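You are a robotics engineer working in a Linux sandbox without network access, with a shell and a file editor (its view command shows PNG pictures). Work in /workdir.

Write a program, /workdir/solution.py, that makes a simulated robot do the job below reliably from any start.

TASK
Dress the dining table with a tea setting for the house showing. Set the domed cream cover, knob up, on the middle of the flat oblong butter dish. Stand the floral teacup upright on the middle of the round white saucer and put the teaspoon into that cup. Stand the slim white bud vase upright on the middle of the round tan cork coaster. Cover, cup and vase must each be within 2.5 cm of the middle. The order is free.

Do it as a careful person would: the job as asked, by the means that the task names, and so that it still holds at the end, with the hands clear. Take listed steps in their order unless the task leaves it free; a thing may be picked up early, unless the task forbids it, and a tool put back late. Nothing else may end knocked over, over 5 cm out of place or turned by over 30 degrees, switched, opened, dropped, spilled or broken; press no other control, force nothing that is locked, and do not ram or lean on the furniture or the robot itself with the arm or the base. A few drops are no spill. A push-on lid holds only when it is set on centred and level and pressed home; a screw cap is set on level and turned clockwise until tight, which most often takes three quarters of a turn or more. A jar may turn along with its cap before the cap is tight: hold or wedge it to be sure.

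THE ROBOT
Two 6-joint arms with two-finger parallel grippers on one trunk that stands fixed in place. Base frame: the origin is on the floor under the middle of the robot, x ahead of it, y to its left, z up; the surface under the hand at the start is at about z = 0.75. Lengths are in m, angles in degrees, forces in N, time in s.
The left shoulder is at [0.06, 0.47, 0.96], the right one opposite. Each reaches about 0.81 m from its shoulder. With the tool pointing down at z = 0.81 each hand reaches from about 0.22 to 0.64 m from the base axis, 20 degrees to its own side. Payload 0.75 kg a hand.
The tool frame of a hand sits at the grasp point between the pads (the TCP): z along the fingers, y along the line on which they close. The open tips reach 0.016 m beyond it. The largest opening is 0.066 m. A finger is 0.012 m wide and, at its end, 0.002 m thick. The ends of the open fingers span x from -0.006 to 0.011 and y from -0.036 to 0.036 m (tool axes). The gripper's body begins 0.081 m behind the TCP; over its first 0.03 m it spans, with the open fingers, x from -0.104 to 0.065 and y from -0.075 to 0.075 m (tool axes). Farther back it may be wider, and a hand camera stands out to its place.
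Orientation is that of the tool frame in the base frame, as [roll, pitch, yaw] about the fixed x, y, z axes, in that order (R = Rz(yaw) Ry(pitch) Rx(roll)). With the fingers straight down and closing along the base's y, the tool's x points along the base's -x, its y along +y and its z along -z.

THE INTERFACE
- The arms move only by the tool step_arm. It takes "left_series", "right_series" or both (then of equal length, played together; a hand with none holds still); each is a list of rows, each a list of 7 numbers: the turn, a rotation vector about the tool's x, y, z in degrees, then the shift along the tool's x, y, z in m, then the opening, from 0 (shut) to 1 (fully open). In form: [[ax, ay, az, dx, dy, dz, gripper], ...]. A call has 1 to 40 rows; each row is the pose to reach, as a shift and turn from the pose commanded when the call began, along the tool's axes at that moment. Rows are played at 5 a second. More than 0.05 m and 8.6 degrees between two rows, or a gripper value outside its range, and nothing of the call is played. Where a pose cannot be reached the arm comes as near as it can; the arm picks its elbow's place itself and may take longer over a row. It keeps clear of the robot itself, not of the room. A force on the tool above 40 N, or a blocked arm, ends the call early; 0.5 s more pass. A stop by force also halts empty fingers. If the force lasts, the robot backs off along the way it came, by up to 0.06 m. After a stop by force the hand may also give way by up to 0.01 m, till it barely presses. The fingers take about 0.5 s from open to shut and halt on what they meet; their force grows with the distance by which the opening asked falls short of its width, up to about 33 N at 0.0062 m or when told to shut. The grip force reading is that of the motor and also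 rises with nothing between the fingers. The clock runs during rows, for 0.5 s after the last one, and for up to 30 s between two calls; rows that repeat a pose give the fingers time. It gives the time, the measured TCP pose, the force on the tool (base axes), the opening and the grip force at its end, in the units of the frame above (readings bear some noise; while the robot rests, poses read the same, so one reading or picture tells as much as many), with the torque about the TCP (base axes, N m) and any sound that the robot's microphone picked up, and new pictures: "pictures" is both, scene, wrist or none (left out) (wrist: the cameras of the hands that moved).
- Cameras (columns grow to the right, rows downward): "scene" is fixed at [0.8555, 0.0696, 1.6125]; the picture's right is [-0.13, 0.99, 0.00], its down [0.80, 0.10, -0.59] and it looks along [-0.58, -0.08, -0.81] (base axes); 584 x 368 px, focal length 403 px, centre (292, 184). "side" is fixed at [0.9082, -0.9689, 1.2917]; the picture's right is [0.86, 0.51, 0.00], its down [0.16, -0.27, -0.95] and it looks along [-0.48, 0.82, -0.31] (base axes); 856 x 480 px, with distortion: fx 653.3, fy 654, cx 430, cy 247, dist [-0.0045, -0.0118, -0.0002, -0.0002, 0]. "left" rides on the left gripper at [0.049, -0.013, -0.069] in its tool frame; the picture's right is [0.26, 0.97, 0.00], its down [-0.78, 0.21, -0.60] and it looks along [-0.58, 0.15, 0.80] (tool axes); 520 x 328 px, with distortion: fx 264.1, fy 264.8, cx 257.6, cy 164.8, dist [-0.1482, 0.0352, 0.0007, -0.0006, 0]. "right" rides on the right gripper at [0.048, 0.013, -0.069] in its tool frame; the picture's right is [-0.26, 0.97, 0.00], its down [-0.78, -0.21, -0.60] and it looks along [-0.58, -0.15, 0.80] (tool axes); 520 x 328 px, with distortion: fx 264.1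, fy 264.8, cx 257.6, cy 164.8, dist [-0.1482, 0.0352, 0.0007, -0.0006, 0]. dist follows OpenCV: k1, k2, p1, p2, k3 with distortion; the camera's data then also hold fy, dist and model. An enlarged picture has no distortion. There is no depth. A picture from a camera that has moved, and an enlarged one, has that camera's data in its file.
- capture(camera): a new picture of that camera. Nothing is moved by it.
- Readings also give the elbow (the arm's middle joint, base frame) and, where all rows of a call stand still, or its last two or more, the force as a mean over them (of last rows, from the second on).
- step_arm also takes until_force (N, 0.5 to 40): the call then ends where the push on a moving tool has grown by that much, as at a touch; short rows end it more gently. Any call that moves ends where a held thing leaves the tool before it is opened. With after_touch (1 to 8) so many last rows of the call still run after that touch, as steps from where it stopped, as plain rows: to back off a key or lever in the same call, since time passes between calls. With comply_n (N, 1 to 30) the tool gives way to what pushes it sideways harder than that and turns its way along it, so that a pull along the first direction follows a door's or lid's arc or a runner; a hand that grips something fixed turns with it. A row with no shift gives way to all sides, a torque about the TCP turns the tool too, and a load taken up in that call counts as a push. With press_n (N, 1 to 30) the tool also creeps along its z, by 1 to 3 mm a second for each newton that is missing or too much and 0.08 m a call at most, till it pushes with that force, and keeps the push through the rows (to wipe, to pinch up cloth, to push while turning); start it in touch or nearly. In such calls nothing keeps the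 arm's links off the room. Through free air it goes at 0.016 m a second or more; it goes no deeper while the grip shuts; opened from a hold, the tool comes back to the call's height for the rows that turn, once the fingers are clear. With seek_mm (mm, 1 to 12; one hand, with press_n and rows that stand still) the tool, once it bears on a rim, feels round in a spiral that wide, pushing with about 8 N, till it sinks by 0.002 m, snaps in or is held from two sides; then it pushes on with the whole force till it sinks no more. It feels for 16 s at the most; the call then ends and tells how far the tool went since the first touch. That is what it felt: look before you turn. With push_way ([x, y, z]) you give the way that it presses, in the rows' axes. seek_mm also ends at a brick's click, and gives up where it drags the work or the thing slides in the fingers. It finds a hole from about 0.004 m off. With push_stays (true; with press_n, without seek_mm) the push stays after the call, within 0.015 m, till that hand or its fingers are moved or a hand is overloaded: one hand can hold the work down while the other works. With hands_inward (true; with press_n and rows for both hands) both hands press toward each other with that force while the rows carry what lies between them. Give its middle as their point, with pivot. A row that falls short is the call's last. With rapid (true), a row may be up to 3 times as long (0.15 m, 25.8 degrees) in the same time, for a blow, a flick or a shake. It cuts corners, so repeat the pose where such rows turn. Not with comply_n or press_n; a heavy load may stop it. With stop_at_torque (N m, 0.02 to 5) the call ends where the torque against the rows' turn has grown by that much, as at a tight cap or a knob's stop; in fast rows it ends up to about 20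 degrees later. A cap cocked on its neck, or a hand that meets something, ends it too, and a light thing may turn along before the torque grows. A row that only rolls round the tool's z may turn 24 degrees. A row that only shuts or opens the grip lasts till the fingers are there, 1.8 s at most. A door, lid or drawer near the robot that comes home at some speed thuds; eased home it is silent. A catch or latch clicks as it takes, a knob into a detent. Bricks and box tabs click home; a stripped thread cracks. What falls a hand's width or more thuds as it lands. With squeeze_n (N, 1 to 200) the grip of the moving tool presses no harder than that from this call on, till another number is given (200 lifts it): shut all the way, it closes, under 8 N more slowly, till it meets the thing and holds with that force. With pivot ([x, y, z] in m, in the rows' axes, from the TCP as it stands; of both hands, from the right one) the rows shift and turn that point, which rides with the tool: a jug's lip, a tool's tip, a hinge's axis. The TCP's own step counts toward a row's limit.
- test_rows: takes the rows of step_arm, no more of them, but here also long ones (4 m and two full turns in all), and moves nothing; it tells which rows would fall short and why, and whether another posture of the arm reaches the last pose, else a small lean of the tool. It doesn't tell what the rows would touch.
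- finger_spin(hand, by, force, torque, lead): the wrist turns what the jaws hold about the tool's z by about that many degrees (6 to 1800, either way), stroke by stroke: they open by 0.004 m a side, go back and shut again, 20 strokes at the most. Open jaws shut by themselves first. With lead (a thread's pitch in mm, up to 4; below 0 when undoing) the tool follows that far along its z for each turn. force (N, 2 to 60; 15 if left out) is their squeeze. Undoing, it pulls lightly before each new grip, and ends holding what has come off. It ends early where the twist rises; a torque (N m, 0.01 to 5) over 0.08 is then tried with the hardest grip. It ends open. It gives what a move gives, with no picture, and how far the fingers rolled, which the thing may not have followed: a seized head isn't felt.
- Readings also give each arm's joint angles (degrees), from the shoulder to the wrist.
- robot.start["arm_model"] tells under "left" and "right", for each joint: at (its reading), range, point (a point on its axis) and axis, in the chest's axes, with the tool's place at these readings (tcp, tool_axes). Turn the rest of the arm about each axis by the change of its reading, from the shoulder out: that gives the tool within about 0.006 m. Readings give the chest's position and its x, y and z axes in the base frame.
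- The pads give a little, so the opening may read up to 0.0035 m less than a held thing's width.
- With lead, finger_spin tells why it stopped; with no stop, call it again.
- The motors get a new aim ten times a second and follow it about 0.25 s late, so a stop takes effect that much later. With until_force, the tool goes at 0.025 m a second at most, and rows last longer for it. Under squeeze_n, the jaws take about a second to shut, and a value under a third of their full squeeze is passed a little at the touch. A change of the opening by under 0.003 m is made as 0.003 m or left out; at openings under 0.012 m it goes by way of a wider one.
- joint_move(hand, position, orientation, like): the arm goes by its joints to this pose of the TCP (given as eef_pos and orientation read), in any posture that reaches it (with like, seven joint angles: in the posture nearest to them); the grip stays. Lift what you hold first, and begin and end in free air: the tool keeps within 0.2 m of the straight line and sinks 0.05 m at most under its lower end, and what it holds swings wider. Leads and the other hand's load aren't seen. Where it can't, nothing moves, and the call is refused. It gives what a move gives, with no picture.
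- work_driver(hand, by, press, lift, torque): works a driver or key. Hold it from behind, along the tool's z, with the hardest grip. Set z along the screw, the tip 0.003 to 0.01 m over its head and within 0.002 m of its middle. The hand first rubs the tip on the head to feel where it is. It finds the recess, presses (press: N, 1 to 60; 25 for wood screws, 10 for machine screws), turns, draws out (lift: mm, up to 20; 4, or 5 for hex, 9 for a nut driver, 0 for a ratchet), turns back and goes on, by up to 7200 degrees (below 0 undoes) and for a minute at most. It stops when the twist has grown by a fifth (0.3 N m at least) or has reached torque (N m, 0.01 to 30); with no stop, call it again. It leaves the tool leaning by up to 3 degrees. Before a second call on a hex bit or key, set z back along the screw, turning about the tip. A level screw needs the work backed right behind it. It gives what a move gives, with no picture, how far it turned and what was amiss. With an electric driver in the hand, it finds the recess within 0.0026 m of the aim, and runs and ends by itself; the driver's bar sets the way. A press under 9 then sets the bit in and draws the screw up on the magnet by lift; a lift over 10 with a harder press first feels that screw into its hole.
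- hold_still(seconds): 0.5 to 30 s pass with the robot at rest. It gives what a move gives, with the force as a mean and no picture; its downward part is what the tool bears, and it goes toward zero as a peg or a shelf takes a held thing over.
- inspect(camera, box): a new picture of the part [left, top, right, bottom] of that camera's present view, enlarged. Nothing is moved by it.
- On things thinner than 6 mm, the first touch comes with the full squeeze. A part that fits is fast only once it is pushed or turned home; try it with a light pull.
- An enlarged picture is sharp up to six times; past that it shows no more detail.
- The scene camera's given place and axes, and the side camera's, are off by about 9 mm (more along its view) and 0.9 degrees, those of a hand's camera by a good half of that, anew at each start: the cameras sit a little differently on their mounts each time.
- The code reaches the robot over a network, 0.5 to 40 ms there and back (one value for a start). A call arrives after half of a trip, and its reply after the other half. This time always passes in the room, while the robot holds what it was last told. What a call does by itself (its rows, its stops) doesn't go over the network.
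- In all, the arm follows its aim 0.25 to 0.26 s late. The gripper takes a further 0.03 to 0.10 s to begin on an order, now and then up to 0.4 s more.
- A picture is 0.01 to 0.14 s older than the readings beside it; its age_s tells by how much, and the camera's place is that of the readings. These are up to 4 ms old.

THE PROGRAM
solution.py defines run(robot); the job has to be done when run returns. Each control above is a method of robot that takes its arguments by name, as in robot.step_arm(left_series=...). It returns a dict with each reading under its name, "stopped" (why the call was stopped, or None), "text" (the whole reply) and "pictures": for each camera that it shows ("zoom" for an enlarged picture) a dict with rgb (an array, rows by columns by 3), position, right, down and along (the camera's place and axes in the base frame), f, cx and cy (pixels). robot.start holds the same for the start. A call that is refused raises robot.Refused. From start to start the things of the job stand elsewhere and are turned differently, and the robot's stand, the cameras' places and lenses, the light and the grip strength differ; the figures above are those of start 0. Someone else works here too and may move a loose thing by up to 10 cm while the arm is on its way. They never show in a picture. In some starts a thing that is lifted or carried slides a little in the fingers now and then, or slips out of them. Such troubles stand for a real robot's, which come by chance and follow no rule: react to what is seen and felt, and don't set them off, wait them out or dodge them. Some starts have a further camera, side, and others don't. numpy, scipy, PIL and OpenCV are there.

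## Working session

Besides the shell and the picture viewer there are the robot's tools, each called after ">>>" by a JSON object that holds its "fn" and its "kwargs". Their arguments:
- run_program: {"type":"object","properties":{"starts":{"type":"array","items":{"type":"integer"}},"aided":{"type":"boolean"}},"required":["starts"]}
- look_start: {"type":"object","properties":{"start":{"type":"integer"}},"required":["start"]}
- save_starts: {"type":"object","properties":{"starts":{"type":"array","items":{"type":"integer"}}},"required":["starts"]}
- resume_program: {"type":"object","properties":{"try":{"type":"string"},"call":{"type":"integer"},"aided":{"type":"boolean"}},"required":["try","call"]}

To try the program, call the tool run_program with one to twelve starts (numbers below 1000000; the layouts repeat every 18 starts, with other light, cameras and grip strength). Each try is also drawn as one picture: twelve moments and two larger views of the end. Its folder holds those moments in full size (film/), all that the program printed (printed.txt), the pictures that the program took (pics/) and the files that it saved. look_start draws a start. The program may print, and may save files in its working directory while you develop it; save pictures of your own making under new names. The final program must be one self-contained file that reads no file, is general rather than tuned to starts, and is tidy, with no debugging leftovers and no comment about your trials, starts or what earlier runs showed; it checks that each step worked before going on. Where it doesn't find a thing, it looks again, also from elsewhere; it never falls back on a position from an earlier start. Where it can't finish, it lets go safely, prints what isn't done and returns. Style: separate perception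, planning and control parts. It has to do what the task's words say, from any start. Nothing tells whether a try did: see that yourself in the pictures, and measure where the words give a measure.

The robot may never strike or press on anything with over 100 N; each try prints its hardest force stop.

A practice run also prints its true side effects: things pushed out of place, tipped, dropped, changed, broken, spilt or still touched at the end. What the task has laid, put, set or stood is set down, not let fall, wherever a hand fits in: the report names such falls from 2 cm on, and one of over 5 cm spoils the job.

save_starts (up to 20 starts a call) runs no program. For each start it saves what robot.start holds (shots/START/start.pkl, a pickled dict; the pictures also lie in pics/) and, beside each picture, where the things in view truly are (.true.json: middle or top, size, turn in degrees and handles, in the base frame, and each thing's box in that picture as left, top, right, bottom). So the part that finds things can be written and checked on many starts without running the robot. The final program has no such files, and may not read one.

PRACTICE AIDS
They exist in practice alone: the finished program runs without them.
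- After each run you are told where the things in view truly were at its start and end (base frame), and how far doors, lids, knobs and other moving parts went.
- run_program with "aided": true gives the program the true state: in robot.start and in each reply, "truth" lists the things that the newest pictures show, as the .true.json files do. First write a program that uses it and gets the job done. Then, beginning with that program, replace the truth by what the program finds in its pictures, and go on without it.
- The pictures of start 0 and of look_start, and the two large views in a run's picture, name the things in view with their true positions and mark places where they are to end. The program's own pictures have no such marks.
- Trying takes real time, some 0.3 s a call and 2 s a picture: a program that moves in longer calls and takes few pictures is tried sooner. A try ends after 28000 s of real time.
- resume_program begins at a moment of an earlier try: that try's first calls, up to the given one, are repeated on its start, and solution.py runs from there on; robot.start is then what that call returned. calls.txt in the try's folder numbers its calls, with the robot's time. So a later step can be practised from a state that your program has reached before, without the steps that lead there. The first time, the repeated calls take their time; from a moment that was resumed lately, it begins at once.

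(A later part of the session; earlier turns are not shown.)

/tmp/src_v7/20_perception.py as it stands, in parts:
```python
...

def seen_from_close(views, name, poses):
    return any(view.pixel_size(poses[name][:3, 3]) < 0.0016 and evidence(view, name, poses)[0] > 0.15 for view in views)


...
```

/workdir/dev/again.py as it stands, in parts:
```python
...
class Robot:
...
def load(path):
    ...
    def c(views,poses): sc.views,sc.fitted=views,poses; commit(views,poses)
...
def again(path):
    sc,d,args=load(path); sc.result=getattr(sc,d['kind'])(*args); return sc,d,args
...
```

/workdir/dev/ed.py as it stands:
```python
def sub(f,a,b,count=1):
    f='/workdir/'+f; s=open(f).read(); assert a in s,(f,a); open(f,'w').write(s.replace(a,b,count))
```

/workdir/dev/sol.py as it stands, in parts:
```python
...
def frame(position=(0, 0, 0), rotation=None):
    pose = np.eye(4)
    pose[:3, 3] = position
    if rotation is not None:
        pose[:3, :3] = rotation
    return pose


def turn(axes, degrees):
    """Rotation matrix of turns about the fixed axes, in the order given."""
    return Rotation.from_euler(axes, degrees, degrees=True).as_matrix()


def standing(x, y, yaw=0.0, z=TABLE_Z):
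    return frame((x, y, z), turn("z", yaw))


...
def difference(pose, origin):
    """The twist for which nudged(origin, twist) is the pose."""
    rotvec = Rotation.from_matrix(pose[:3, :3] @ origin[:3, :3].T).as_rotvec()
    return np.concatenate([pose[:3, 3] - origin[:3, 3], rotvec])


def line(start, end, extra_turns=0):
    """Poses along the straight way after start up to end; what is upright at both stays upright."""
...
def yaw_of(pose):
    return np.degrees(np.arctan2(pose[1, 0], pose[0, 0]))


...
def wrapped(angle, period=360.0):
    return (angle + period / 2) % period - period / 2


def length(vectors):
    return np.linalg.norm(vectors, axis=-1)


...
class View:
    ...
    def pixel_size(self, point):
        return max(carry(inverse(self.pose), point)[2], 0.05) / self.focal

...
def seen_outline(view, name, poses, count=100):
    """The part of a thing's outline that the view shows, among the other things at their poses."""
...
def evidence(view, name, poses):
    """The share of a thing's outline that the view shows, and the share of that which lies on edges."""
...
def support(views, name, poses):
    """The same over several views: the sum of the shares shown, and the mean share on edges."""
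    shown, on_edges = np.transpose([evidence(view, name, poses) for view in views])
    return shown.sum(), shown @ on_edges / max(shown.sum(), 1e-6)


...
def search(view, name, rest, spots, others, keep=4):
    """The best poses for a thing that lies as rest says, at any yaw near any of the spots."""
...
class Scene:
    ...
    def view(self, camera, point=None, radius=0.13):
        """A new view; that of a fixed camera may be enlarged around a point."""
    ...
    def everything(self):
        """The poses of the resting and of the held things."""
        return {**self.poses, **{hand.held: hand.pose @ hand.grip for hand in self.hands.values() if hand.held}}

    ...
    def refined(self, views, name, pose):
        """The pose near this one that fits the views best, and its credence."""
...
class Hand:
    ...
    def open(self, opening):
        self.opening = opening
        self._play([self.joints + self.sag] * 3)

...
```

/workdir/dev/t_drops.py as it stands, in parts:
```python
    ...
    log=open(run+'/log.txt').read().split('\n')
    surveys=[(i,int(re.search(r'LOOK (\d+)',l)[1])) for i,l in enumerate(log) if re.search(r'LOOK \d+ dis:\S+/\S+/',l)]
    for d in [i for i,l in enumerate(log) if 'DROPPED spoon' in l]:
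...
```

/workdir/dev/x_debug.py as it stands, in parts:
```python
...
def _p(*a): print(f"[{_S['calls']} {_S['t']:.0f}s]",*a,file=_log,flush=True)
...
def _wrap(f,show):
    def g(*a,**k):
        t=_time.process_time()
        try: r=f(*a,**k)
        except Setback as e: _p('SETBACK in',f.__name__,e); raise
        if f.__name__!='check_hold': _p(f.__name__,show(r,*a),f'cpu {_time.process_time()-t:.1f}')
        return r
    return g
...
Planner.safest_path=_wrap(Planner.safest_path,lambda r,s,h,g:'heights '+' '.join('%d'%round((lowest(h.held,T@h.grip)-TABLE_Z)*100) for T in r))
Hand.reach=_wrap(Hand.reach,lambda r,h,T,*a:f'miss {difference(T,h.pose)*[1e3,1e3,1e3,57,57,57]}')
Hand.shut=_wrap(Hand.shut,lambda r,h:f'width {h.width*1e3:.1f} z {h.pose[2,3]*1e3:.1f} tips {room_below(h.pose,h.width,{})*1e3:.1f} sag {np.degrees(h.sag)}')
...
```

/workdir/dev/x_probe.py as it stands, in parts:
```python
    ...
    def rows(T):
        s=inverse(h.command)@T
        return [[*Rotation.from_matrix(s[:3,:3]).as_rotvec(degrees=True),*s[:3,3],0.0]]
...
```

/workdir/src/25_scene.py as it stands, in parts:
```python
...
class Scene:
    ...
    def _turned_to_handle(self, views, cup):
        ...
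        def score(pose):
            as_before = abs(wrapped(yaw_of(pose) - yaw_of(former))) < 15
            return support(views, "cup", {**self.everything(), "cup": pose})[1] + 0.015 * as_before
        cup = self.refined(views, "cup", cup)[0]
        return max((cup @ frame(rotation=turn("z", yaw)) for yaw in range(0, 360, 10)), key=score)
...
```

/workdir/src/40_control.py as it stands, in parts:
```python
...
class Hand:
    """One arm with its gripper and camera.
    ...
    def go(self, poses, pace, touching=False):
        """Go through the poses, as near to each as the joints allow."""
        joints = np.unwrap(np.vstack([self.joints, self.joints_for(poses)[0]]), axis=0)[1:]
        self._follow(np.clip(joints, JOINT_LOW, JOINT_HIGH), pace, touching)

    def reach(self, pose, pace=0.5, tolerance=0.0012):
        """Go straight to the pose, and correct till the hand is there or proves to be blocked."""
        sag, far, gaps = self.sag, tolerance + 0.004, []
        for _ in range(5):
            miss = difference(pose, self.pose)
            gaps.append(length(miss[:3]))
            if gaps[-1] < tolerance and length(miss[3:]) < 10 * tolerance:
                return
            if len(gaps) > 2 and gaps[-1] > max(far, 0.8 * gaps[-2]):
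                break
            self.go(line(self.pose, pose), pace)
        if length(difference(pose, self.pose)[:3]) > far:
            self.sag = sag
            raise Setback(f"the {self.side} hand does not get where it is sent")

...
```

```bash
cd /workdir && export OMP_NUM_THREADS=1 && cat dev/t_first.py; cat > /tmp/t161.py <<'E'
import sys; sys.path.insert(0,'/workdir/dev')
from again import *
for f in ('026_start161/state12','026_start161/state13','026_start161/state14','027_start155/state01'):
    sc,d,args=again(f'/workdir/runs/{f}.pkl'); cup=sc.fitted['cup']
    z=sc.view('scene',cup[:3,3],0.09); views=sc.views+[z]
    print(f,'est yaw',round(yaw_of(cup)),'true',d['truth']['cup']['yaw'],[v.camera for v in views],sc.robot.made)
    for yaw in range(0,360,20):
        T=standing(*cup[:2,3],yaw,cup[2,3]); P={**sc.fitted,'cup':T}
        print('  ',yaw,int(100*support(views,'cup',P)[1]),[(int(100*a),int(100*b)) for a,b in [evidence(v,'cup',P) for v in views]]) if yaw in (0,20,340) or abs(wrapped(yaw-yaw_of(cup)))<11 else None
E
python3 /tmp/t161.py
```

```text
"""First survey on the saved start pictures."""
from again import *
from multiprocessing import Pool
class Fake:
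    def __init__(s,st): s.start=st
    def capture(s,camera): return {'pictures':{camera:s.start['pictures'][camera]}}
    def inspect(s,camera,box):
        p=s.start['pictures'][camera]; l,t,r,b=box; k=p['rgb'].shape[0]/(b-t)
        return {'pictures':{'zoom':{**p,'rgb':cv2.resize(p['rgb'][t:b,l:r],None,fx=k,fy=k,interpolation=cv2.INTER_CUBIC),'f':p['f']*k,'cx':(p['cx']-l)*k,'cy':(p['cy']-t)*k}}}
def one(s):
    r=Fake(shot(s)); sc=Scene(r,{h:Hand(r,h) for h in HANDS}); t=time.process_time(); keep={}; commit=sc.commit
    def c(v,p): keep['v']=v; commit(v,p)
    sc.commit=c; sc.survey(); tr=layout(s)
    e={n:(sc.poses[n][:2,3]-tr[n][:2,3])*1e3 for n in sc.poses}; g=np.median(list(e.values()),0)
    bad=[f"{n}:{length(x-g):.0f}/y{wrapped(yaw_of(sc.poses[n])-yaw_of(tr[n]),SHAPES[n].period or 1):.0f}" for n,x in e.items() if length(x-g)>8 or abs(wrapped(yaw_of(sc.poses[n])-yaw_of(tr[n]),SHAPES[n].period or 1))>15]
    miss=[n for n in SHAPES if n not in sc.poses]
    vis=lambda n:[round(evidence(v,n,{k:shifted(p,np.r_[g/1e3,0]) for k,p in tr.items()})[0],1) for v in keep['v']]
    if bad or miss or length(g)>25: return f"{s} g{g} {bad} missing {[(n,vis(n)) for n in miss]} {time.process_time()-t:.0f}s"
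if __name__=='__main__':
    with Pool(2) as p:
        for r in p.imap(one,range(int(sys.argv[1]),int(sys.argv[2]))):
            if r: print(r.replace('np.float64',''),flush=True)
026_start161/state12 est yaw -99 true -1.0 ['scene', 'left', 'right', 'side', 'scene'] 0
   0 84 [(100, 78), (100, 86), (100, 80), (100, 87), (100, 86)]
   20 73 [(100, 75), (100, 73), (100, 69), (100, 73), (100, 76)]
   260 82 [(100, 76), (100, 83), (100, 84), (100, 88), (100, 80)]
   340 73 [(100, 68), (100, 80), (100, 72), (100, 76), (100, 69)]
026_start161/state13 est yaw -99 true -1.0 ['scene', 'left', 'scene'] 1
   0 82 [(100, 79), (88, 94), (100, 76)]
   20 80 [(100, 76), (86, 92), (100, 74)]
   260 82 [(100, 77), (84, 96), (100, 77)]
   340 73 [(100, 68), (95, 86), (100, 65)]
026_start161/state14 est yaw -100 true -1.0 ['scene', 'left', 'scene'] 1
   0 80 [(83, 74), (74, 97), (100, 73)]
   20 76 [(81, 70), (78, 92), (100, 68)]
   260 78 [(80, 71), (71, 97), (98, 71)]
   340 70 [(84, 63), (74, 96), (100, 57)]
027_start155/state01 est yaw 66 true -3.0 ['scene', 'left', 'right', 'scene'] 0
   0 78 [(100, 80), (100, 74), (100, 74), (100, 84)]
   20 68 [(100, 71), (100, 64), (100, 64), (100, 72)]
   60 77 [(100, 79), (100, 72), (100, 76), (100, 80)]
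   340 69 [(100, 70), (100, 69), (100, 66), (100, 72)]
```

View /workdir/runs/026_start161/look12.jpg

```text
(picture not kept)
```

```bash
cd /workdir && export OMP_NUM_THREADS=1 && cat > dev/t_handle.py <<'E'
from again import *
from multiprocessing import Pool
def one(p):
    try: sc,d,args=load(p)
    except Exception: return []
    out=[]; f=sc._turned_to_handle
    def g(views,cup):
        vs=views+[sc.view('scene',cup[:3,3],0.09)]; c=sc.refined(vs,'cup',cup)[0]; rows=[]
        for yaw in range(0,360,10):
            T=c@frame(rotation=turn('z',yaw)); P={**sc.everything(),'cup':T}
            E=[]
            for v in vs:
                o=seen_outline(v,'cup',P); E.append((*evidence(v,'cup',P),len(o.points)*o.step*v.pixel_size(T[:3,3])))
            rows.append((wrapped(yaw_of(T)-d['truth']['cup']['yaw']),np.array(E)))
        if length(c[:2,3]-d['truth']['cup']['centre'][:2])<0.05: out.append((p,rows))
        return f(views,cup)
    sc._turned_to_handle=g
    try: getattr(sc,d['kind'])(*args)
    except Exception as e: print(p,repr(e))
    return out
files=[]
for r in sorted(glob.glob('runs/02*/log.txt')):
    n=0;want=False
    for l in open(r):
        if 'find cup' in l and float(l.split()[-3])>0.6: want=True
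        m=re.search(r'LOOK (\d+)',l)
        if m and want: files.append(r.replace('log.txt',f'state{int(m[1]):02d}.pkl')); want=False
files=[f for f in files if os.path.exists(f)]; print(len(files),flush=True)
with Pool(2) as pool: R=sum(pool.map(one,files,1),[])
pickle.dump(R,open('/tmp/handle.pkl','wb')); print(len(R))
E
(python3 dev/t_handle.py > /tmp/handle.txt 2>&1 &); for i in $(seq 56); do sleep 10; pgrep -f t_handle.py >/dev/null || break; done; cat /tmp/handle.txt
```

```text
60
```

```bash
cd /workdir && for i in $(seq 50); do sleep 10; pgrep -f "dev/t_handle" >/dev/null || break; [ $(wc -l < /tmp/handle.txt) -gt 1 ] && [ -f /tmp/handle.pkl ] && break; done; cat /tmp/handle.txt; cat > /tmp/h2.py <<'E'
import pickle,numpy as np
R=pickle.load(open('/tmp/handle.pkl','rb'))
def rel(rows,f):
    s=np.array([f(E) for _,E in rows]); y=np.array([a for a,_ in rows]); near=abs(y)<25
    return (s[near].max()-s[~near].max())/(s.std()+1e-9)
F={'share':lambda E:E[:,0]@E[:,1]/E[:,0].sum()}
for b in (0.3,0.4,0.5,0.6): F[f'len{b}']=lambda E,b=b:E[:,2]@(E[:,1]-b)
for k,f in F.items():
    m=np.array([rel(rows,f) for _,rows in R]); print(k,len(m),'wrong',(m<0).sum(),np.percentile(m,(0,5,10,25,50)).round(2),[R[i][0][5:-4] for i in np.argsort(m)[:4]])
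E
python3 /tmp/h2.py
```

```text
60
59
share 59 wrong 5 [-1.58 -0.5   0.21  0.59  1.58] ['021_start121/state11', '027_start155/state01', '021_start121/state01', '026_start161/state12']
len0.3 59 wrong 1 [-0.23  0.22  1.01  2.47  3.34] ['022_start6/state42', '022_start6/state37', '022_start6/state47', '022_start6/state62']
len0.4 59 wrong 0 [0.08 0.48 0.59 2.28 3.08] ['022_start6/state62', '022_start6/state42', '021_start121/state11', '022_start6/state37']
len0.5 59 wrong 2 [-0.36  0.26  0.48  1.91  2.67] ['021_start121/state11', '022_start6/state62', '027_start155/state01', '022_start6/state42']
len0.6 59 wrong 4 [-0.8  -0.08  0.4   1.35  2.19] ['021_start121/state11', '027_start155/state01', '021_start121/state01', '022_start6/state62']
```

```bash
cd /workdir && export OMP_NUM_THREADS=1 && python3 - <<'E'
import pickle,numpy as np
R=pickle.load(open('/tmp/handle.pkl','rb'))
m=[];sd=[]
for p,rows in R:
    s=np.array([E[:,2]@(E[:,1]-0.4) for _,E in rows]); y=np.array([a for a,_ in rows]); near=abs(y)<25
    m.append(s[near].max()-s[~near].max()); sd.append(s.std())
print(np.percentile(m,(0,5,10,25,50)).round(3),np.percentile(sd,(0,10,50,90)).round(3))
import sys; sys.path.insert(0,'dev')
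from ed import sub
sub('src/20_perception.py','''def seen_from_close(''','''def explained(view, name, poses):
    """The length of a thing's outline that lies on edges, beyond what would by chance."""
    outline = seen_outline(view, name, poses)
    seen = len(outline.points) * outline.step * view.pixel_size(poses[name][:3, 3])
    return seen * (evidence(view, name, poses)[1] - 0.4)


def seen_from_close(''')
sub('src/25_scene.py','''            return support(views, "cup", {**self.everything(), "cup": pose})[1] + 0.015 * as_before
''','''            return sum(explained(view, "cup", {**self.everything(), "cup": pose}) for view in views) + 0.02 * as_before
''')
E
python3 dev/build.py x_debug; ls shots | tr '\n' ' '; (python3 dev/t_first.py 100 140 > /tmp/first_new.txt 2>&1; echo END >> /tmp/first_new.txt) & 
sleep 420; cat /tmp/first_new.txt
```

```text
[0.003 0.019 0.025 0.085 0.109] [0.024 0.029 0.039 0.072]
0 1 10 100 101 102 103 104 105 106 107 108 109 11 110 111 112 113 114 115 116 117 118 119 12 120 121 122 123 124 125 126 127 128 129 13 130 131 132 133 134 135 136 137 138 139 14 15 16 17 18 19 2 3 4 5 6 7 8 9 114 g[-11.1   9.9] ['spoon:6/y173'] missing [] 41s
121 g[-5.8 -2. ] ['spoon:499/y-164'] missing [] 41s
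```

```bash
cd /workdir; cat /tmp/first_new.txt; pgrep -fa t_first | head -3; grep -n "explained" src/*.py
```

```text
114 g[-11.1   9.9] ['spoon:6/y173'] missing [] 41s
121 g[-5.8 -2. ] ['spoon:499/y-164'] missing [] 41s
132 g[-3.3  8.1] ['spoon:335/y-178'] missing [] 46s
END
src/20_perception.py:324:def explained(view, name, poses):
src/25_scene.py:291:            return sum(explained(view, "cup", {**self.everything(), "cup": pose}) for view in views) + 0.02 * as_before
```

```bash
cd /workdir && for s in 144 151; do grep -n -B9 -A1 "does not get" runs/026_start$s/log.txt | grep -v "corr\|err " | cut -c1-170 | head -16; echo; done; cat runs/026_start144/printed.txt runs/026_start151/printed.txt
```

```text
96-[80 149s] plan spoon left goal [351.  46. 809.] tilt 25 q [-47.  32.  50. -27.  84. -57.] cpu 0.1
97-[83 158s] LOOK 18 dis:95/95 sau:96/88 coa:90/96 vas:84/96 spo:73/75 cov:68/92 cup:84/77
100-[84 163s] reach miss [ 1.9 -0.1  0.9 -0.3  0.3  0.1] cpu 0.0
101-[86 163s] LOOK 19 dis:97/98 sau:96/94 coa:82/91 vas:85/- spo:68/87 cov:73/77 cup:86/-
104:[88 167s] SETBACK in reach the left hand does not get where it is sent
105:[88 167s] SETBACK in pick_up the left hand does not get where it is sent
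106-[93 179s] LOOK 20 dis:94/94/97 sau:97/98/96 coa:88/81/92 vas:84/76/87 spo:76/72/87 cov:65/90/84 cup:83/78/78

56-[48 97s] plan cover left goal [400. 125. 750.] tilt 0 q [-46.  43.  73.   1.  60. -16.] cpu 0.5
57-[51 107s] LOOK 10 dis:96/96 sau:-/- cov:97/98 vas:88/88 coa:-/77 spo:-/75 cup:-/-
60-[55 114s] reach miss [ 1.1 -0.   1.6  0.  -0.2  0.1] cpu 0.0
61-[57 114s] LOOK 11 dis:97/95 sau:-/- cov:98/95 vas:91/- coa:95/66 spo:49/- cup:-/-
64:[61 122s] SETBACK in reach the left hand does not get where it is sent
65:[61 122s] SETBACK in pick_up the left hand does not get where it is sent
66-[67 130s] find spoon spots 4 -> [ 350. -164.  750.] 0.71 cpu 2.4

the left hand does not get where it is sent
done: set the cover on the butter dish
done: stand the cup on the saucer
done: put the spoon into the cup
done: stand the vase on the coaster
end: cover 4 cup 3 spoon 29 vase 1
looks 36 cpu 90
the left hand does not get where it is sent
done: set the cover on the butter dish
done: stand the cup on the saucer
done: put the spoon into the cup
done: stand the vase on the coaster
end: cover 2 cup 3 spoon 21 vase 1
looks 44 cpu 102
```

```bash
cd /workdir && export OMP_NUM_THREADS=1 && python3 - <<'E'
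import sys; sys.path.insert(0,'dev')
from ed import sub
sub('src/40_control.py','''        sag, far, gaps = self.sag, tolerance + 0.004, []
        for _ in range(5):
            miss = difference(pose, self.pose)
            gaps.append(length(miss[:3]))
            if gaps[-1] < tolerance and length(miss[3:]) < 10 * tolerance:
                return
            if len(gaps) > 2 and gaps[-1] > max(far, 0.8 * gaps[-2]):
                break
            self.go(line(self.pose, pose), pace)
''','''        sag, far, before = self.sag, tolerance + 0.004, None
        for moves in range(5):
            gap, angle = np.split(difference(pose, self.pose), 2)
            if length(gap) < tolerance and length(angle) < 10 * tolerance:
                return
            if moves > 1 and gap @ before / length(before) > max(far, 0.8 * length(before)):
                break
            before = gap
            self.go(line(self.pose, pose), pace)
''')
sub('dev/x_debug.py','''Hand.reach=_wrap(''','''_go=Hand.go
def _g(self,poses,*a,**k):
    _go(self,poses,*a,**k); _S['gaps']=_S.get('gaps',[])[-4:]+[np.round(difference(poses[-1],self.pose)[:3]*1e3,1).tolist()]
Hand.go=_g
_reach=Hand.reach
def reach(self,*a):
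    try: _reach(self,*a)
    except Setback: _p('GAPS',_S.get('gaps'),'q',np.degrees(self.joints),'sag',np.degrees(self.sag)); raise
Hand.reach=reach
Hand.reach=_wrap(''')
E
python3 dev/build.py x_debug
```

```text
(no output)
```

>>> {"fn": "run_program", "kwargs": {"starts": [144,151,161,162,163,164,165,166,167,168,170,173], "aided": true}}

```text
start 144: the program ran to its end; ended at 259 s after 145 calls; force stops 0; side effects: none; picture: runs/028_start144/film.png
truly, at the start (base frame, m): butter dish lid middle [0.555, 0.227, 0.787], turned 90.0 degrees; butter dish top [0.576, -0.008, 0.756], turned 94.0 degrees; floral teacup middle [0.325, 0.196, 0.783], turned 0.0 degrees; saucer top [0.39, 0.047, 0.755], turned 0.0 degrees; teaspoon middle [0.337, -0.064, 0.757], turned 5.0 degrees; bud vase middle [0.516, -0.227, 0.825], turned -13.0 degrees; coaster top [0.358, -0.203, 0.756], turned 74.0 degrees; coaster middle [0.358, -0.203, 0.753], turned 74.0 degrees; gold-rimmed saucer middle [0.39, 0.047, 0.759], turned 0.0 degrees; butter dish middle [0.576, -0.008, 0.758], turned 94.0 degrees
truly, at the end (base frame, m): butter dish lid middle [0.578, -0.009, 0.794], turned 94.0 degrees; butter dish top [0.576, -0.008, 0.756], turned 94.0 degrees; floral teacup middle [0.402, 0.047, 0.788], turned -1.0 degrees; saucer top [0.39, 0.047, 0.755], turned 0.0 degrees; teaspoon middle [0.36, 0.039, 0.81], turned 17.0 degrees; bud vase middle [0.356, -0.204, 0.831], turned -8.0 degrees; coaster top [0.358, -0.203, 0.756], turned 74.0 degrees; coaster middle [0.358, -0.203, 0.753], turned 74.0 degrees
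done: set the cover on the butter dish
done: stand the cup on the saucer
done: put the spoon into the cup
done: stand the vase on the coaster
end: cover 2 cup 2 spoon 43 vase 2
looks 33 cpu 79

start 151: the program ran to its end; ended at 373 s after 209 calls; force stops 0; side effects: none; picture: runs/028_start151/film.png
truly, at the start (base frame, m): butter dish lid middle [0.537, 0.187, 0.787], turned 90.0 degrees; butter dish top [0.574, -0.064, 0.756], turned 84.0 degrees; floral teacup middle [0.38, 0.136, 0.783], turned 0.0 degrees; saucer top [0.363, -0.024, 0.755], turned 103.0 degrees; teaspoon middle [0.347, -0.163, 0.757], turned -178.0 degrees; bud vase middle [0.564, -0.222, 0.825], turned 8.0 degrees; coaster top [0.428, -0.266, 0.756], turned 100.0 degrees; gold-rimmed saucer middle [0.363, -0.024, 0.759], turned 103.0 degrees; butter dish middle [0.574, -0.064, 0.758], turned 84.0 degrees; coaster middle [0.428, -0.266, 0.753], turned 100.0 degrees
truly, at the end (base frame, m): butter dish lid middle [0.575, -0.061, 0.794], turned 84.0 degrees; butter dish top [0.574, -0.064, 0.756], turned 84.0 degrees; floral teacup middle [0.374, -0.025, 0.788], turned -5.0 degrees; saucer top [0.363, -0.024, 0.755], turned 103.0 degrees; teaspoon middle [0.392, -0.017, 0.812], turned -171.0 degrees; bud vase middle [0.428, -0.268, 0.831], turned 19.0 degrees; coaster top [0.428, -0.266, 0.756], turned 100.0 degrees; coaster middle [0.428, -0.266, 0.753], turned 100.0 degrees
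the left hand does not get where it is sent
done: set the cover on the butter dish
done: stand the cup on the saucer
done: put the spoon into the cup
done: stand the vase on the coaster
end: cover 3 cup 3 spoon 20 vase 2
looks 43 cpu 125

start 161: the program ran to its end; ended at 381 s after 218 calls; force stops 0; side effects: none; picture: runs/028_start161/film.png
truly, at the start (base frame, m): butter dish lid middle [0.65, 0.246, 0.787], turned 90.0 degrees; butter dish top [0.59, -0.032, 0.756], turned 90.0 degrees; floral teacup middle [0.414, 0.224, 0.783], turned 0.0 degrees; saucer top [0.34, -0.072, 0.755], turned 8.0 degrees; teaspoon middle [0.46, -0.19, 0.757], turned -85.0 degrees; bud vase middle [0.687, -0.213, 0.825], turned -49.0 degrees; coaster top [0.331, -0.247, 0.756], turned 78.0 degrees; coaster middle [0.331, -0.247, 0.753], turned 78.0 degrees; gold-rimmed saucer middle [0.34, -0.072, 0.759], turned 8.0 degrees; butter dish middle [0.59, -0.032, 0.758], turned 90.0 degrees
truly, at the end (base frame, m): butter dish lid middle [0.593, -0.029, 0.794], turned 90.0 degrees; butter dish top [0.59, -0.032, 0.756], turned 90.0 degrees; floral teacup middle [0.35, -0.071, 0.788], turned 13.0 degrees; saucer top [0.34, -0.072, 0.755], turned 8.0 degrees; teaspoon middle [0.308, -0.064, 0.811], turned -11.0 degrees; bud vase middle [0.332, -0.245, 0.831], turned -84.0 degrees; coaster top [0.331, -0.247, 0.756], turned 78.0 degrees; coaster middle [0.331, -0.247, 0.753], turned 78.0 degrees
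the left hand does not get where it is sent
the right hand does not get where it is sent
the right hand does not get where it is sent
the table has changed on the way with the vase
done: set the cover on the butter dish
done: stand the cup on the saucer
done: put the spoon into the cup
done: stand the vase on the coaster
end: cover 4 cup 5 spoon 43 vase 2
looks 44 cpu 108

start 162: the program ran to its end; ended at 328 s after 181 calls; force stops 0; side effects: none; picture: runs/028_start162/film.png
truly, at the start (base frame, m): butter dish lid middle [0.555, 0.227, 0.787], turned 90.0 degrees; butter dish top [0.576, -0.008, 0.756], turned 94.0 degrees; floral teacup middle [0.325, 0.196, 0.783], turned 0.0 degrees; saucer top [0.39, 0.047, 0.755], turned 0.0 degrees; teaspoon middle [0.337, -0.064, 0.757], turned 5.0 degrees; bud vase middle [0.516, -0.227, 0.825], turned -13.0 degrees; coaster top [0.358, -0.203, 0.756], turned 74.0 degrees; coaster middle [0.358, -0.203, 0.753], turned 74.0 degrees; gold-rimmed saucer middle [0.39, 0.047, 0.759], turned 0.0 degrees; butter dish middle [0.576, -0.008, 0.758], turned 94.0 degrees
truly, at the end (base frame, m): butter dish lid middle [0.578, -0.008, 0.794], turned 95.0 degrees; butter dish top [0.576, -0.008, 0.756], turned 94.0 degrees; floral teacup middle [0.4, 0.045, 0.788], turned -1.0 degrees; saucer top [0.39, 0.047, 0.755], turned 0.0 degrees; teaspoon middle [0.395, 0.076, 0.811], turned -106.0 degrees; bud vase middle [0.358, -0.202, 0.831], turned -11.0 degrees; coaster top [0.358, -0.203, 0.756], turned 74.0 degrees; coaster middle [0.358, -0.203, 0.753], turned 74.0 degrees
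the fingers missed the spoon
done: set the cover on the butter dish
done: stand the cup on the saucer
done: put the spoon into the cup
done: stand the vase on the coaster
end: cover 2 cup 5 spoon 31 vase 1
looks 37 cpu 102

start 163: the program ran to its end; ended at 287 s after 159 calls; force stops 0; side effects: none; picture: runs/028_start163/film.png
truly, at the start (base frame, m): butter dish lid middle [0.578, 0.299, 0.787], turned 90.0 degrees; butter dish top [0.604, 0.076, 0.756], turned -116.0 degrees; floral teacup middle [0.357, 0.248, 0.783], turned 0.0 degrees; saucer top [0.418, 0.019, 0.755], turned 87.0 degrees; teaspoon middle [0.339, -0.118, 0.757], turned -178.0 degrees; bud vase middle [0.64, -0.25, 0.825], turned -116.0 degrees; coaster top [0.424, -0.21, 0.756], turned -107.0 degrees; gold-rimmed saucer middle [0.418, 0.019, 0.759], turned 87.0 degrees; coaster middle [0.424, -0.21, 0.753], turned -107.0 degrees
truly, at the end (base frame, m): butter dish lid middle [0.605, 0.076, 0.794], turned 60.0 degrees; butter dish top [0.604, 0.076, 0.756], turned -116.0 degrees; floral teacup middle [0.426, 0.017, 0.788], turned -1.0 degrees; saucer top [0.418, 0.019, 0.755], turned 87.0 degrees; teaspoon middle [0.442, 0.018, 0.81], turned 178.0 degrees; bud vase middle [0.425, -0.21, 0.831], turned -133.0 degrees; coaster top [0.424, -0.21, 0.756], turned -107.0 degrees; coaster middle [0.424, -0.21, 0.753], turned -107.0 degrees
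done: set the cover on the butter dish
done: stand the cup on the saucer
done: put the spoon into the cup
done: stand the vase on the coaster
end: cover 1 cup 7 spoon 16 vase 1
looks 33 cpu 88

start 164: the program ran to its end; ended at 373 s after 214 calls; force stops 0; side effects: none; picture: runs/028_start164/film.png
truly, at the start (base frame, m): butter dish lid middle [0.566, 0.16, 0.787], turned 90.0 degrees; butter dish top [0.56, -0.138, 0.756], turned 14.0 degrees; floral teacup middle [0.402, 0.188, 0.783], turned 0.0 degrees; saucer top [0.35, 0.001, 0.755], turned -18.0 degrees; teaspoon middle [0.336, -0.228, 0.757], turned -85.0 degrees; bud vase middle [0.551, -0.29, 0.825], turned -82.0 degrees; coaster top [0.418, -0.385, 0.756], turned 77.0 degrees; coaster middle [0.418, -0.385, 0.753], turned 77.0 degrees; butter dish middle [0.56, -0.138, 0.758], turned 14.0 degrees; gold-rimmed saucer middle [0.35, 0.001, 0.759], turned -18.0 degrees
truly, at the end (base frame, m): butter dish lid middle [0.563, -0.131, 0.794], turned 14.0 degrees; floral teacup middle [0.361, 0.002, 0.788], turned 3.0 degrees; saucer top [0.35, 0.001, 0.755], turned -18.0 degrees; teaspoon middle [0.323, 0.022, 0.812], turned -41.0 degrees; bud vase middle [0.417, -0.386, 0.831], turned -79.0 degrees; coaster top [0.418, -0.385, 0.756], turned 77.0 degrees; coaster middle [0.418, -0.385, 0.753], turned 77.0 degrees
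the right arm did not finish a move: stopped in row 8 (right hand): the held thing left the tool; the commanded pose is now the measured one
the spoon has slipped from the fingers
done: set the cover on the butter dish
done: stand the cup on the saucer
done: put the spoon into the cup
done: stand the vase on the coaster
end: cover 8 cup 3 spoon 43 vase 1
looks 46 cpu 104

start 165: the program ran to its end; ended at 275 s after 149 calls; force stops 0; side effects: none; picture: runs/028_start165/film.png
truly, at the start (base frame, m): butter dish lid middle [0.529, 0.281, 0.787], turned 90.0 degrees; butter dish top [0.54, 0.031, 0.756], turned 90.0 degrees; floral teacup middle [0.329, 0.23, 0.783], turned 0.0 degrees; saucer top [0.378, 0.059, 0.755], turned -3.0 degrees; teaspoon middle [0.37, -0.049, 0.757], turned 0.0 degrees; bud vase middle [0.472, -0.234, 0.825], turned -177.0 degrees; coaster top [0.27, -0.177, 0.756], turned 97.0 degrees; coaster middle [0.27, -0.177, 0.753], turned 97.0 degrees; gold-rimmed saucer middle [0.378, 0.059, 0.759], turned -3.0 degrees; butter dish middle [0.54, 0.031, 0.758], turned 90.0 degrees
truly, at the end (base frame, m): butter dish lid middle [0.544, 0.031, 0.794], turned 89.0 degrees; butter dish top [0.54, 0.031, 0.756], turned 90.0 degrees; floral teacup middle [0.389, 0.057, 0.788], turned -4.0 degrees; saucer top [0.378, 0.059, 0.755], turned -3.0 degrees; teaspoon middle [0.347, 0.051, 0.81], turned 12.0 degrees; bud vase middle [0.269, -0.177, 0.831], turned -175.0 degrees; coaster top [0.27, -0.177, 0.756], turned 96.0 degrees; coaster middle [0.27, -0.177, 0.753], turned 96.0 degrees
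done: set the cover on the butter dish
done: stand the cup on the saucer
done: put the spoon into the cup
done: stand the vase on the coaster
end: cover 4 cup 3 spoon 42 vase 1
looks 33 cpu 94

start 166: the program ran to its end; ended at 357 s after 189 calls; force stops 0; side effects: none; picture: runs/028_start166/film.png
truly, at the start (base frame, m): butter dish lid middle [0.524, 0.231, 0.787], turned 90.0 degrees; butter dish top [0.59, 0.04, 0.756], turned 90.0 degrees; floral teacup middle [0.35, 0.291, 0.783], turned 0.0 degrees; saucer top [0.36, 0.097, 0.755], turned 178.0 degrees; teaspoon middle [0.378, -0.053, 0.757], turned 180.0 degrees; bud vase middle [0.512, -0.23, 0.825], turned -20.0 degrees; coaster top [0.312, -0.139, 0.756], turned -102.0 degrees; coaster middle [0.312, -0.139, 0.753], turned -102.0 degrees; gold-rimmed saucer middle [0.36, 0.097, 0.759], turned 178.0 degrees; butter dish middle [0.59, 0.04, 0.758], turned 90.0 degrees
truly, at the end (base frame, m): butter dish lid middle [0.591, 0.041, 0.794], turned 89.0 degrees; floral teacup middle [0.372, 0.097, 0.788], turned -1.0 degrees; saucer top [0.36, 0.097, 0.755], turned 178.0 degrees; teaspoon middle [0.386, 0.11, 0.81], turned -150.0 degrees; bud vase middle [0.312, -0.138, 0.831], turned -17.0 degrees; coaster top [0.312, -0.139, 0.756], turned -102.0 degrees
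the table has changed on the way to the spoon
done: set the cover on the butter dish
done: stand the cup on the saucer
done: put the spoon into the cup
done: stand the vase on the coaster
end: cover 1 cup 2 spoon 19 vase 1
looks 36 cpu 132

start 167: the program ran to its end; ended at 337 s after 195 calls; force stops 0; side effects: none; picture: runs/028_start167/film.png
truly, at the start (base frame, m): butter dish lid middle [0.537, 0.227, 0.787], turned 90.0 degrees; butter dish top [0.568, -0.087, 0.756], turned 98.0 degrees; floral teacup middle [0.378, 0.209, 0.783], turned 0.0 degrees; saucer top [0.327, 0.008, 0.755], turned 141.0 degrees; teaspoon middle [0.37, -0.152, 0.757], turned 0.0 degrees; bud vase middle [0.519, -0.273, 0.825], turned 120.0 degrees; coaster top [0.311, -0.293, 0.756], turned -179.0 degrees; coaster middle [0.311, -0.293, 0.753], turned -179.0 degrees; gold-rimmed saucer middle [0.327, 0.008, 0.759], turned 141.0 degrees; butter dish middle [0.568, -0.087, 0.758], turned 98.0 degrees
truly, at the end (base frame, m): butter dish lid middle [0.57, -0.084, 0.794], turned 98.0 degrees; butter dish top [0.568, -0.087, 0.756], turned 98.0 degrees; floral teacup middle [0.339, 0.009, 0.788], turned -4.0 degrees; saucer top [0.327, 0.008, 0.755], turned 141.0 degrees; teaspoon middle [0.305, 0.033, 0.811], turned -56.0 degrees; bud vase middle [0.311, -0.292, 0.831], turned 125.0 degrees; coaster top [0.311, -0.293, 0.756], turned -179.0 degrees; coaster middle [0.311, -0.293, 0.753], turned -179.0 degrees
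done: set the cover on the butter dish
done: stand the cup on the saucer
done: put the spoon into the cup
done: stand the vase on the coaster
end: cover 4 cup 3 spoon 42 vase 1
looks 41 cpu 103

start 168: the program ran to its end; ended at 399 s after 229 calls; force stops 0; side effects: none; picture: runs/028_start168/film.png
truly, at the start (base frame, m): butter dish lid middle [0.619, 0.186, 0.787], turned 90.0 degrees; butter dish top [0.59, -0.097, 0.756], turned 90.0 degrees; floral teacup middle [0.45, 0.132, 0.783], turned 0.0 degrees; saucer top [0.432, -0.145, 0.755], turned -170.0 degrees; teaspoon middle [0.291, -0.179, 0.757], turned 96.0 degrees; bud vase middle [0.594, -0.241, 0.825], turned -5.0 degrees; coaster top [0.47, -0.366, 0.756], turned -157.0 degrees; gold-rimmed saucer middle [0.432, -0.145, 0.759], turned -170.0 degrees; coaster middle [0.47, -0.366, 0.753], turned -157.0 degrees; butter dish middle [0.59, -0.097, 0.758], turned 90.0 degrees
truly, at the end (base frame, m): butter dish lid middle [0.591, -0.099, 0.794], turned -89.0 degrees; butter dish top [0.59, -0.097, 0.756], turned 90.0 degrees; floral teacup middle [0.436, -0.153, 0.788], turned -75.0 degrees; saucer top [0.432, -0.145, 0.755], turned -170.0 degrees; teaspoon middle [0.425, -0.169, 0.81], turned 73.0 degrees; bud vase middle [0.47, -0.365, 0.831], turned -16.0 degrees; coaster top [0.47, -0.366, 0.756], turned -157.0 degrees; coaster middle [0.47, -0.366, 0.753], turned -157.0 degrees
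the table has changed on the way to the cover
done: set the cover on the butter dish
done: stand the cup on the saucer
done: put the spoon into the cup
done: stand the vase on the coaster
end: cover 2 cup 6 spoon 19 vase 1
looks 52 cpu 113

start 170: the program ran to its end; ended at 352 s after 199 calls; force stops 0; side effects: none; picture: runs/028_start170/film.png
truly, at the start (base frame, m): butter dish lid middle [0.511, 0.257, 0.787], turned 90.0 degrees; butter dish top [0.582, -0.093, 0.756], turned 87.0 degrees; floral teacup middle [0.301, 0.218, 0.783], turned 0.0 degrees; saucer top [0.366, -0.019, 0.755], turned 4.0 degrees; teaspoon middle [0.388, -0.15, 0.757], turned -172.0 degrees; bud vase middle [0.592, -0.29, 0.825], turned 162.0 degrees; coaster top [0.413, -0.302, 0.756], turned 163.0 degrees; gold-rimmed saucer middle [0.366, -0.019, 0.759], turned 4.0 degrees; coaster middle [0.413, -0.302, 0.753], turned 163.0 degrees; butter dish middle [0.582, -0.093, 0.758], turned 87.0 degrees
truly, at the end (base frame, m): butter dish lid middle [0.585, -0.093, 0.794], turned 87.0 degrees; butter dish top [0.582, -0.093, 0.756], turned 87.0 degrees; floral teacup middle [0.377, -0.022, 0.788], turned -13.0 degrees; saucer top [0.366, -0.019, 0.755], turned 4.0 degrees; teaspoon middle [0.392, -0.01, 0.81], turned -164.0 degrees; bud vase middle [0.413, -0.302, 0.831], turned 156.0 degrees; coaster top [0.413, -0.302, 0.756], turned 163.0 degrees; coaster middle [0.413, -0.302, 0.753], turned 163.0 degrees
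the table has changed on the way to the cover
done: set the cover on the butter dish
done: stand the cup on the saucer
done: put the spoon into the cup
done: stand the vase on the coaster
end: cover 3 cup 3 spoon 19 vase 0
looks 44 cpu 103

start 173: the program ran to its end; ended at 333 s after 187 calls; force stops 0; side effects: none; picture: runs/028_start173/film.png
truly, at the start (base frame, m): butter dish lid middle [0.562, 0.286, 0.787], turned 90.0 degrees; butter dish top [0.59, -0.02, 0.756], turned 90.0 degrees; floral teacup middle [0.332, 0.23, 0.783], turned 0.0 degrees; saucer top [0.338, 0.027, 0.755], turned 65.0 degrees; teaspoon middle [0.42, -0.1, 0.757], turned 0.0 degrees; bud vase middle [0.508, -0.289, 0.825], turned 77.0 degrees; coaster top [0.379, -0.3, 0.756], turned -12.0 degrees; gold-rimmed saucer middle [0.338, 0.027, 0.759], turned 65.0 degrees; coaster middle [0.379, -0.3, 0.753], turned -12.0 degrees; butter dish middle [0.59, -0.02, 0.758], turned 90.0 degrees
truly, at the end (base frame, m): butter dish lid middle [0.593, -0.02, 0.794], turned 89.0 degrees; butter dish top [0.59, -0.02, 0.756], turned 90.0 degrees; floral teacup middle [0.349, 0.026, 0.788], turned -2.0 degrees; saucer top [0.338, 0.027, 0.755], turned 65.0 degrees; teaspoon middle [0.315, 0.05, 0.811], turned -49.0 degrees; bud vase middle [0.379, -0.3, 0.831], turned 80.0 degrees; coaster top [0.379, -0.3, 0.756], turned -12.0 degrees; coaster middle [0.379, -0.3, 0.753], turned -12.0 degrees
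the left arm did not finish a move: stopped in row 5 (left hand): the held thing left the tool; the commanded pose is now the measured one
the cover has slipped from the fingers
the table has changed on the way to the cup
done: set the cover on the butter dish
done: stand the cup on the saucer
done: put the spoon into the cup
done: stand the vase on the coaster
end: cover 3 cup 3 spoon 42 vase 0
looks 40 cpu 105
```

```bash
cd /workdir; grep -h -B4 "GAPS" runs/028_start151/log.txt runs/028_start161/log.txt | grep -v corr | cut -c1-260; echo; grep -B16 -A6 "SETBACK in pick_up the fingers missed" runs/028_start162/log.txt | cut -c1-200
```

```text
[40 92s] plan cover left goal [400. 125. 750.] tilt 0 q [-46.  43.  73.   1.  60. -16.] cpu 0.6
[43 104s] LOOK 10 dis:95/96 sau:-/- cov:97/98 vas:88/90 coa:-/76 spo:-/81 cup:-/-
[43 104s]     err [ 3.6 -1.2  0. ] 
[45 108s] GAPS [[0.4, 0.3, 0.0], [-0.3, 0.2, -2.6], [-0.5, -0.5, -5.1], [0.5, 2.4, 3.7], [3.4, 0.4, 8.4]] q [-31.8  31.5  40.9   1.7  81.6  57.8] sag [-0.4 -0.1 -0.4  0.5 -0.  -0.3]
--
[37 94s] LOOK 7 dis:96/- sau:-/- vas:94/- coa:-/- cup:-/- spo:-/- cov:93/91
[37 94s]     err [-5.6 -8.7  0. ] spo[0.5 3.  0.2] cov[-1.7 -3.9 -2.1]
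[37 94s] bring ok cpu 2.8
[39 98s] GAPS [[1.7, 0.2, 3.3], [3.3, -2.2, 5.2], [0.7, 1.0, 1.4], [-0.1, -1.6, 5.6], [0.3, -0.2, 5.7]] q [-37.9  17.7  39.9 -52.7  22.9  62.2] sag [-0.1  1.7 -0.7 -1.   0.1 -0.3]
--
[147 272s] reach miss [ 0.9 -0.3  1.6 -0.1 -0.1  0.3] cpu 0.0
[149 272s] LOOK 30 dis:97/- sau:98/- vas:86/87 coa:84/- cov:89/- cup:76/- spo:85/-
[149 272s]     err [-5.3 -7.1 -0. ] spo[-0.7  1.9 -0.5]t50
[152 278s] GAPS [[2.1, -4.2, 1.1], [0.9, -0.3, 1.6], [-1.2, 0.2, 1.6], [-0.7, -0.1, 3.3], [2.4, 0.9, 7.3]] q [ 26.4  32.3  52.7 -31.1  31.6  48.3] sag [ 0.1  0.4 -0.4 -0.8  0.1  0.3]
--
[157 286s] plan vase right goal [ 326. -252.  756.] tilt 45 q [  15.   70.  115.   59.   57. -125.] cpu 0.1
[160 294s] LOOK 32 dis:98/- sau:98/- vas:88/89 coa:83/- cov:89/- cup:75/- spo:84/-
[160 294s]     err [-4.9 -6.8 -0. ] spo[ 0.2  1.9 -1.2]t50
[163 299s] GAPS [[2.4, 0.9, 7.3], [-1.8, 1.8, 6.4], [-0.8, -3.7, 1.0], [1.5, -2.6, 7.4], [1.7, -0.4, 7.5]] q [ 13.4  37.9  52.9  39.5  41.  -53.9] sag [ 0.4  0.2 -0.7 -0.7 -0.   0.3]

[81 152s]     right corr [-0.5 -0.5 -0.7  0.1 -0.1 -0.1] w 66.0
[81 152s]     err [2.3 4.6 0. ] 
[81 152s] plan spoon left goal [351.  39. 810.] tilt 25 q [-47.  31.  47. -27.  86. -59.] cpu 0.1
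[84 161s] LOOK 18 dis:96/98 sau:96/91 vas:89/- coa:91/91 spo:70/82 cov:80/91 cup:80/82
[84 161s]     left corr [-1.7  0.6 -1.  -1.   0.4  0. ] w 31.6
[84 161s]     err [3.  5.2 0. ] 
[85 166s] reach miss [ 1.6  1.4 -0.9 -0.1  0.2 -0.1] cpu 0.0
[87 166s] LOOK 19 dis:98/97 sau:96/95 vas:89/- coa:94/72 spo:75/87 cov:81/81 cup:81/-
[87 166s]     left corr [ 1.6  0.7 -0.5  0.1 -0.1 -0.1] w 31.6
[87 166s]     err [2.5 4.8 0. ] 
[91 174s] reach miss [-0.1 -0.4  0.5 -0.   0.  -0.3] cpu 0.0
[93 174s] LOOK 20 dis:98/94 sau:97/95 vas:90/- coa:94/- spo:77/83 cov:79/83 cup:82/-
[93 174s]     left corr [ 0.   0.4 -0.8  0.3 -0.1  0.1] w 31.6
[93 174s]     err [2.8 4.9 0. ] spo[-3.4  0.   0.2]
[95 177s] reach miss [-0.2  0.5  0.2  0.2 -0.  -0.1] cpu 0.0
[97 181s] shut width 0.0 z 771.2 tips 3.5 sag [ 0.   1.   0.3 -0.3 -0.3  0. ] cpu 0.0
[97 181s] SETBACK in pick_up the fingers missed the spoon
[98 182s] open width 29.9 z 770.8 cpu 0.0
[103 193s] LOOK 21 dis:97/90/87 sau:97/98/93 vas:90/75/85 coa:93/98/94 spo:76/55/84 cov:79/83/86 cup:81/67/72
[103 193s]     left corr [ 0.9 -1.1  1.3  0.4 -0.1 -0.1] w 66.0
[103 193s]     right corr [-0.  -0.1 -0.6  0.1 -0.1 -0. ] w 66.0
[103 193s]     err [2.9 5.  0. ] 
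[103 193s] plan spoon right goal [409.  83. 811.] tilt 36 q [55. 28. 46.  5. 39.  2.] cpu 0.1
```

```bash
cd /workdir && python3 - <<'E'
import glob,re
rows=[]
for f in sorted(glob.glob('runs/02[1-8]*/log.txt')):
    L=open(f).read().split('\n'); name=None
    for i,l in enumerate(L):
        m=re.search(r'plan (\w+) (left|right)',l)
        if m: name=m[1]
        m=re.search(r'shut width ([\d.]+) z [\d.]+ tips ([-\d.]+)',l)
        if m and name=='spoon' and ('pick_up' in L[i+1]):
            out='ok'
            if 'missed' in L[i+1]: out='MISS'
            else:
                for k in L[i+2:]:
                    if 'DROPPED' in k: out='own'; break
                    if 'slipped' in k: out='SLIP'; break
                    if 'deliver ok' in k: break
            rows.append((float(m[2]),float(m[1]),out,f[5:-8]))
rows.sort()
import numpy as np
print(len(rows),np.percentile([r[0] for r in rows],(0,10,25,50,75,90,100)))
print([r for r in rows if r[2] in('MISS','SLIP')]); print([r for r in rows if r[0]>1.0])
E
```

```text
81 [-2.3 -1.5 -0.8  0.1  1.1  1.8 12.2]
[(-0.5, 6.4, 'SLIP', '026_start155'), (0.5, 6.8, 'SLIP', '026_start155'), (0.5, 26.9, 'SLIP', '027_start155'), (0.8, 6.7, 'SLIP', '028_start164'), (3.5, 0.0, 'MISS', '028_start162')]
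[(1.1, 6.7, 'ok', '021_start117'), (1.1, 6.7, 'own', '022_start12'), (1.2, 7.0, 'own', '022_start10'), (1.3, 6.7, 'ok', '021_start48'), (1.3, 6.7, 'ok', '022_start10'), (1.3, 6.7, 'ok', '022_start12'), (1.3, 6.7, 'own', '025_start7'), (1.3, 6.8, 'ok', '028_start166'), (1.3, 6.8, 'own', '022_start3'), (1.5, 6.7, 'own', '022_start10'), (1.7, 6.5, 'ok', '025_start9'), (1.7, 6.7, 'ok', '028_start164'), (1.8, 6.8, 'own', '025_start33'), (2.2, 6.2, 'own', '025_start9'), (2.5, 6.6, 'own', '022_start8'), (2.5, 6.8, 'ok', '026_start159'), (3.2, 6.6, 'own', '022_start8'), (3.5, 0.0, 'MISS', '028_start162'), (5.0, 6.4, 'own', '022_start10'), (5.7, 1.9, 'own', '025_start33'), (12.2, 6.1, 'ok', '022_start10')]
```

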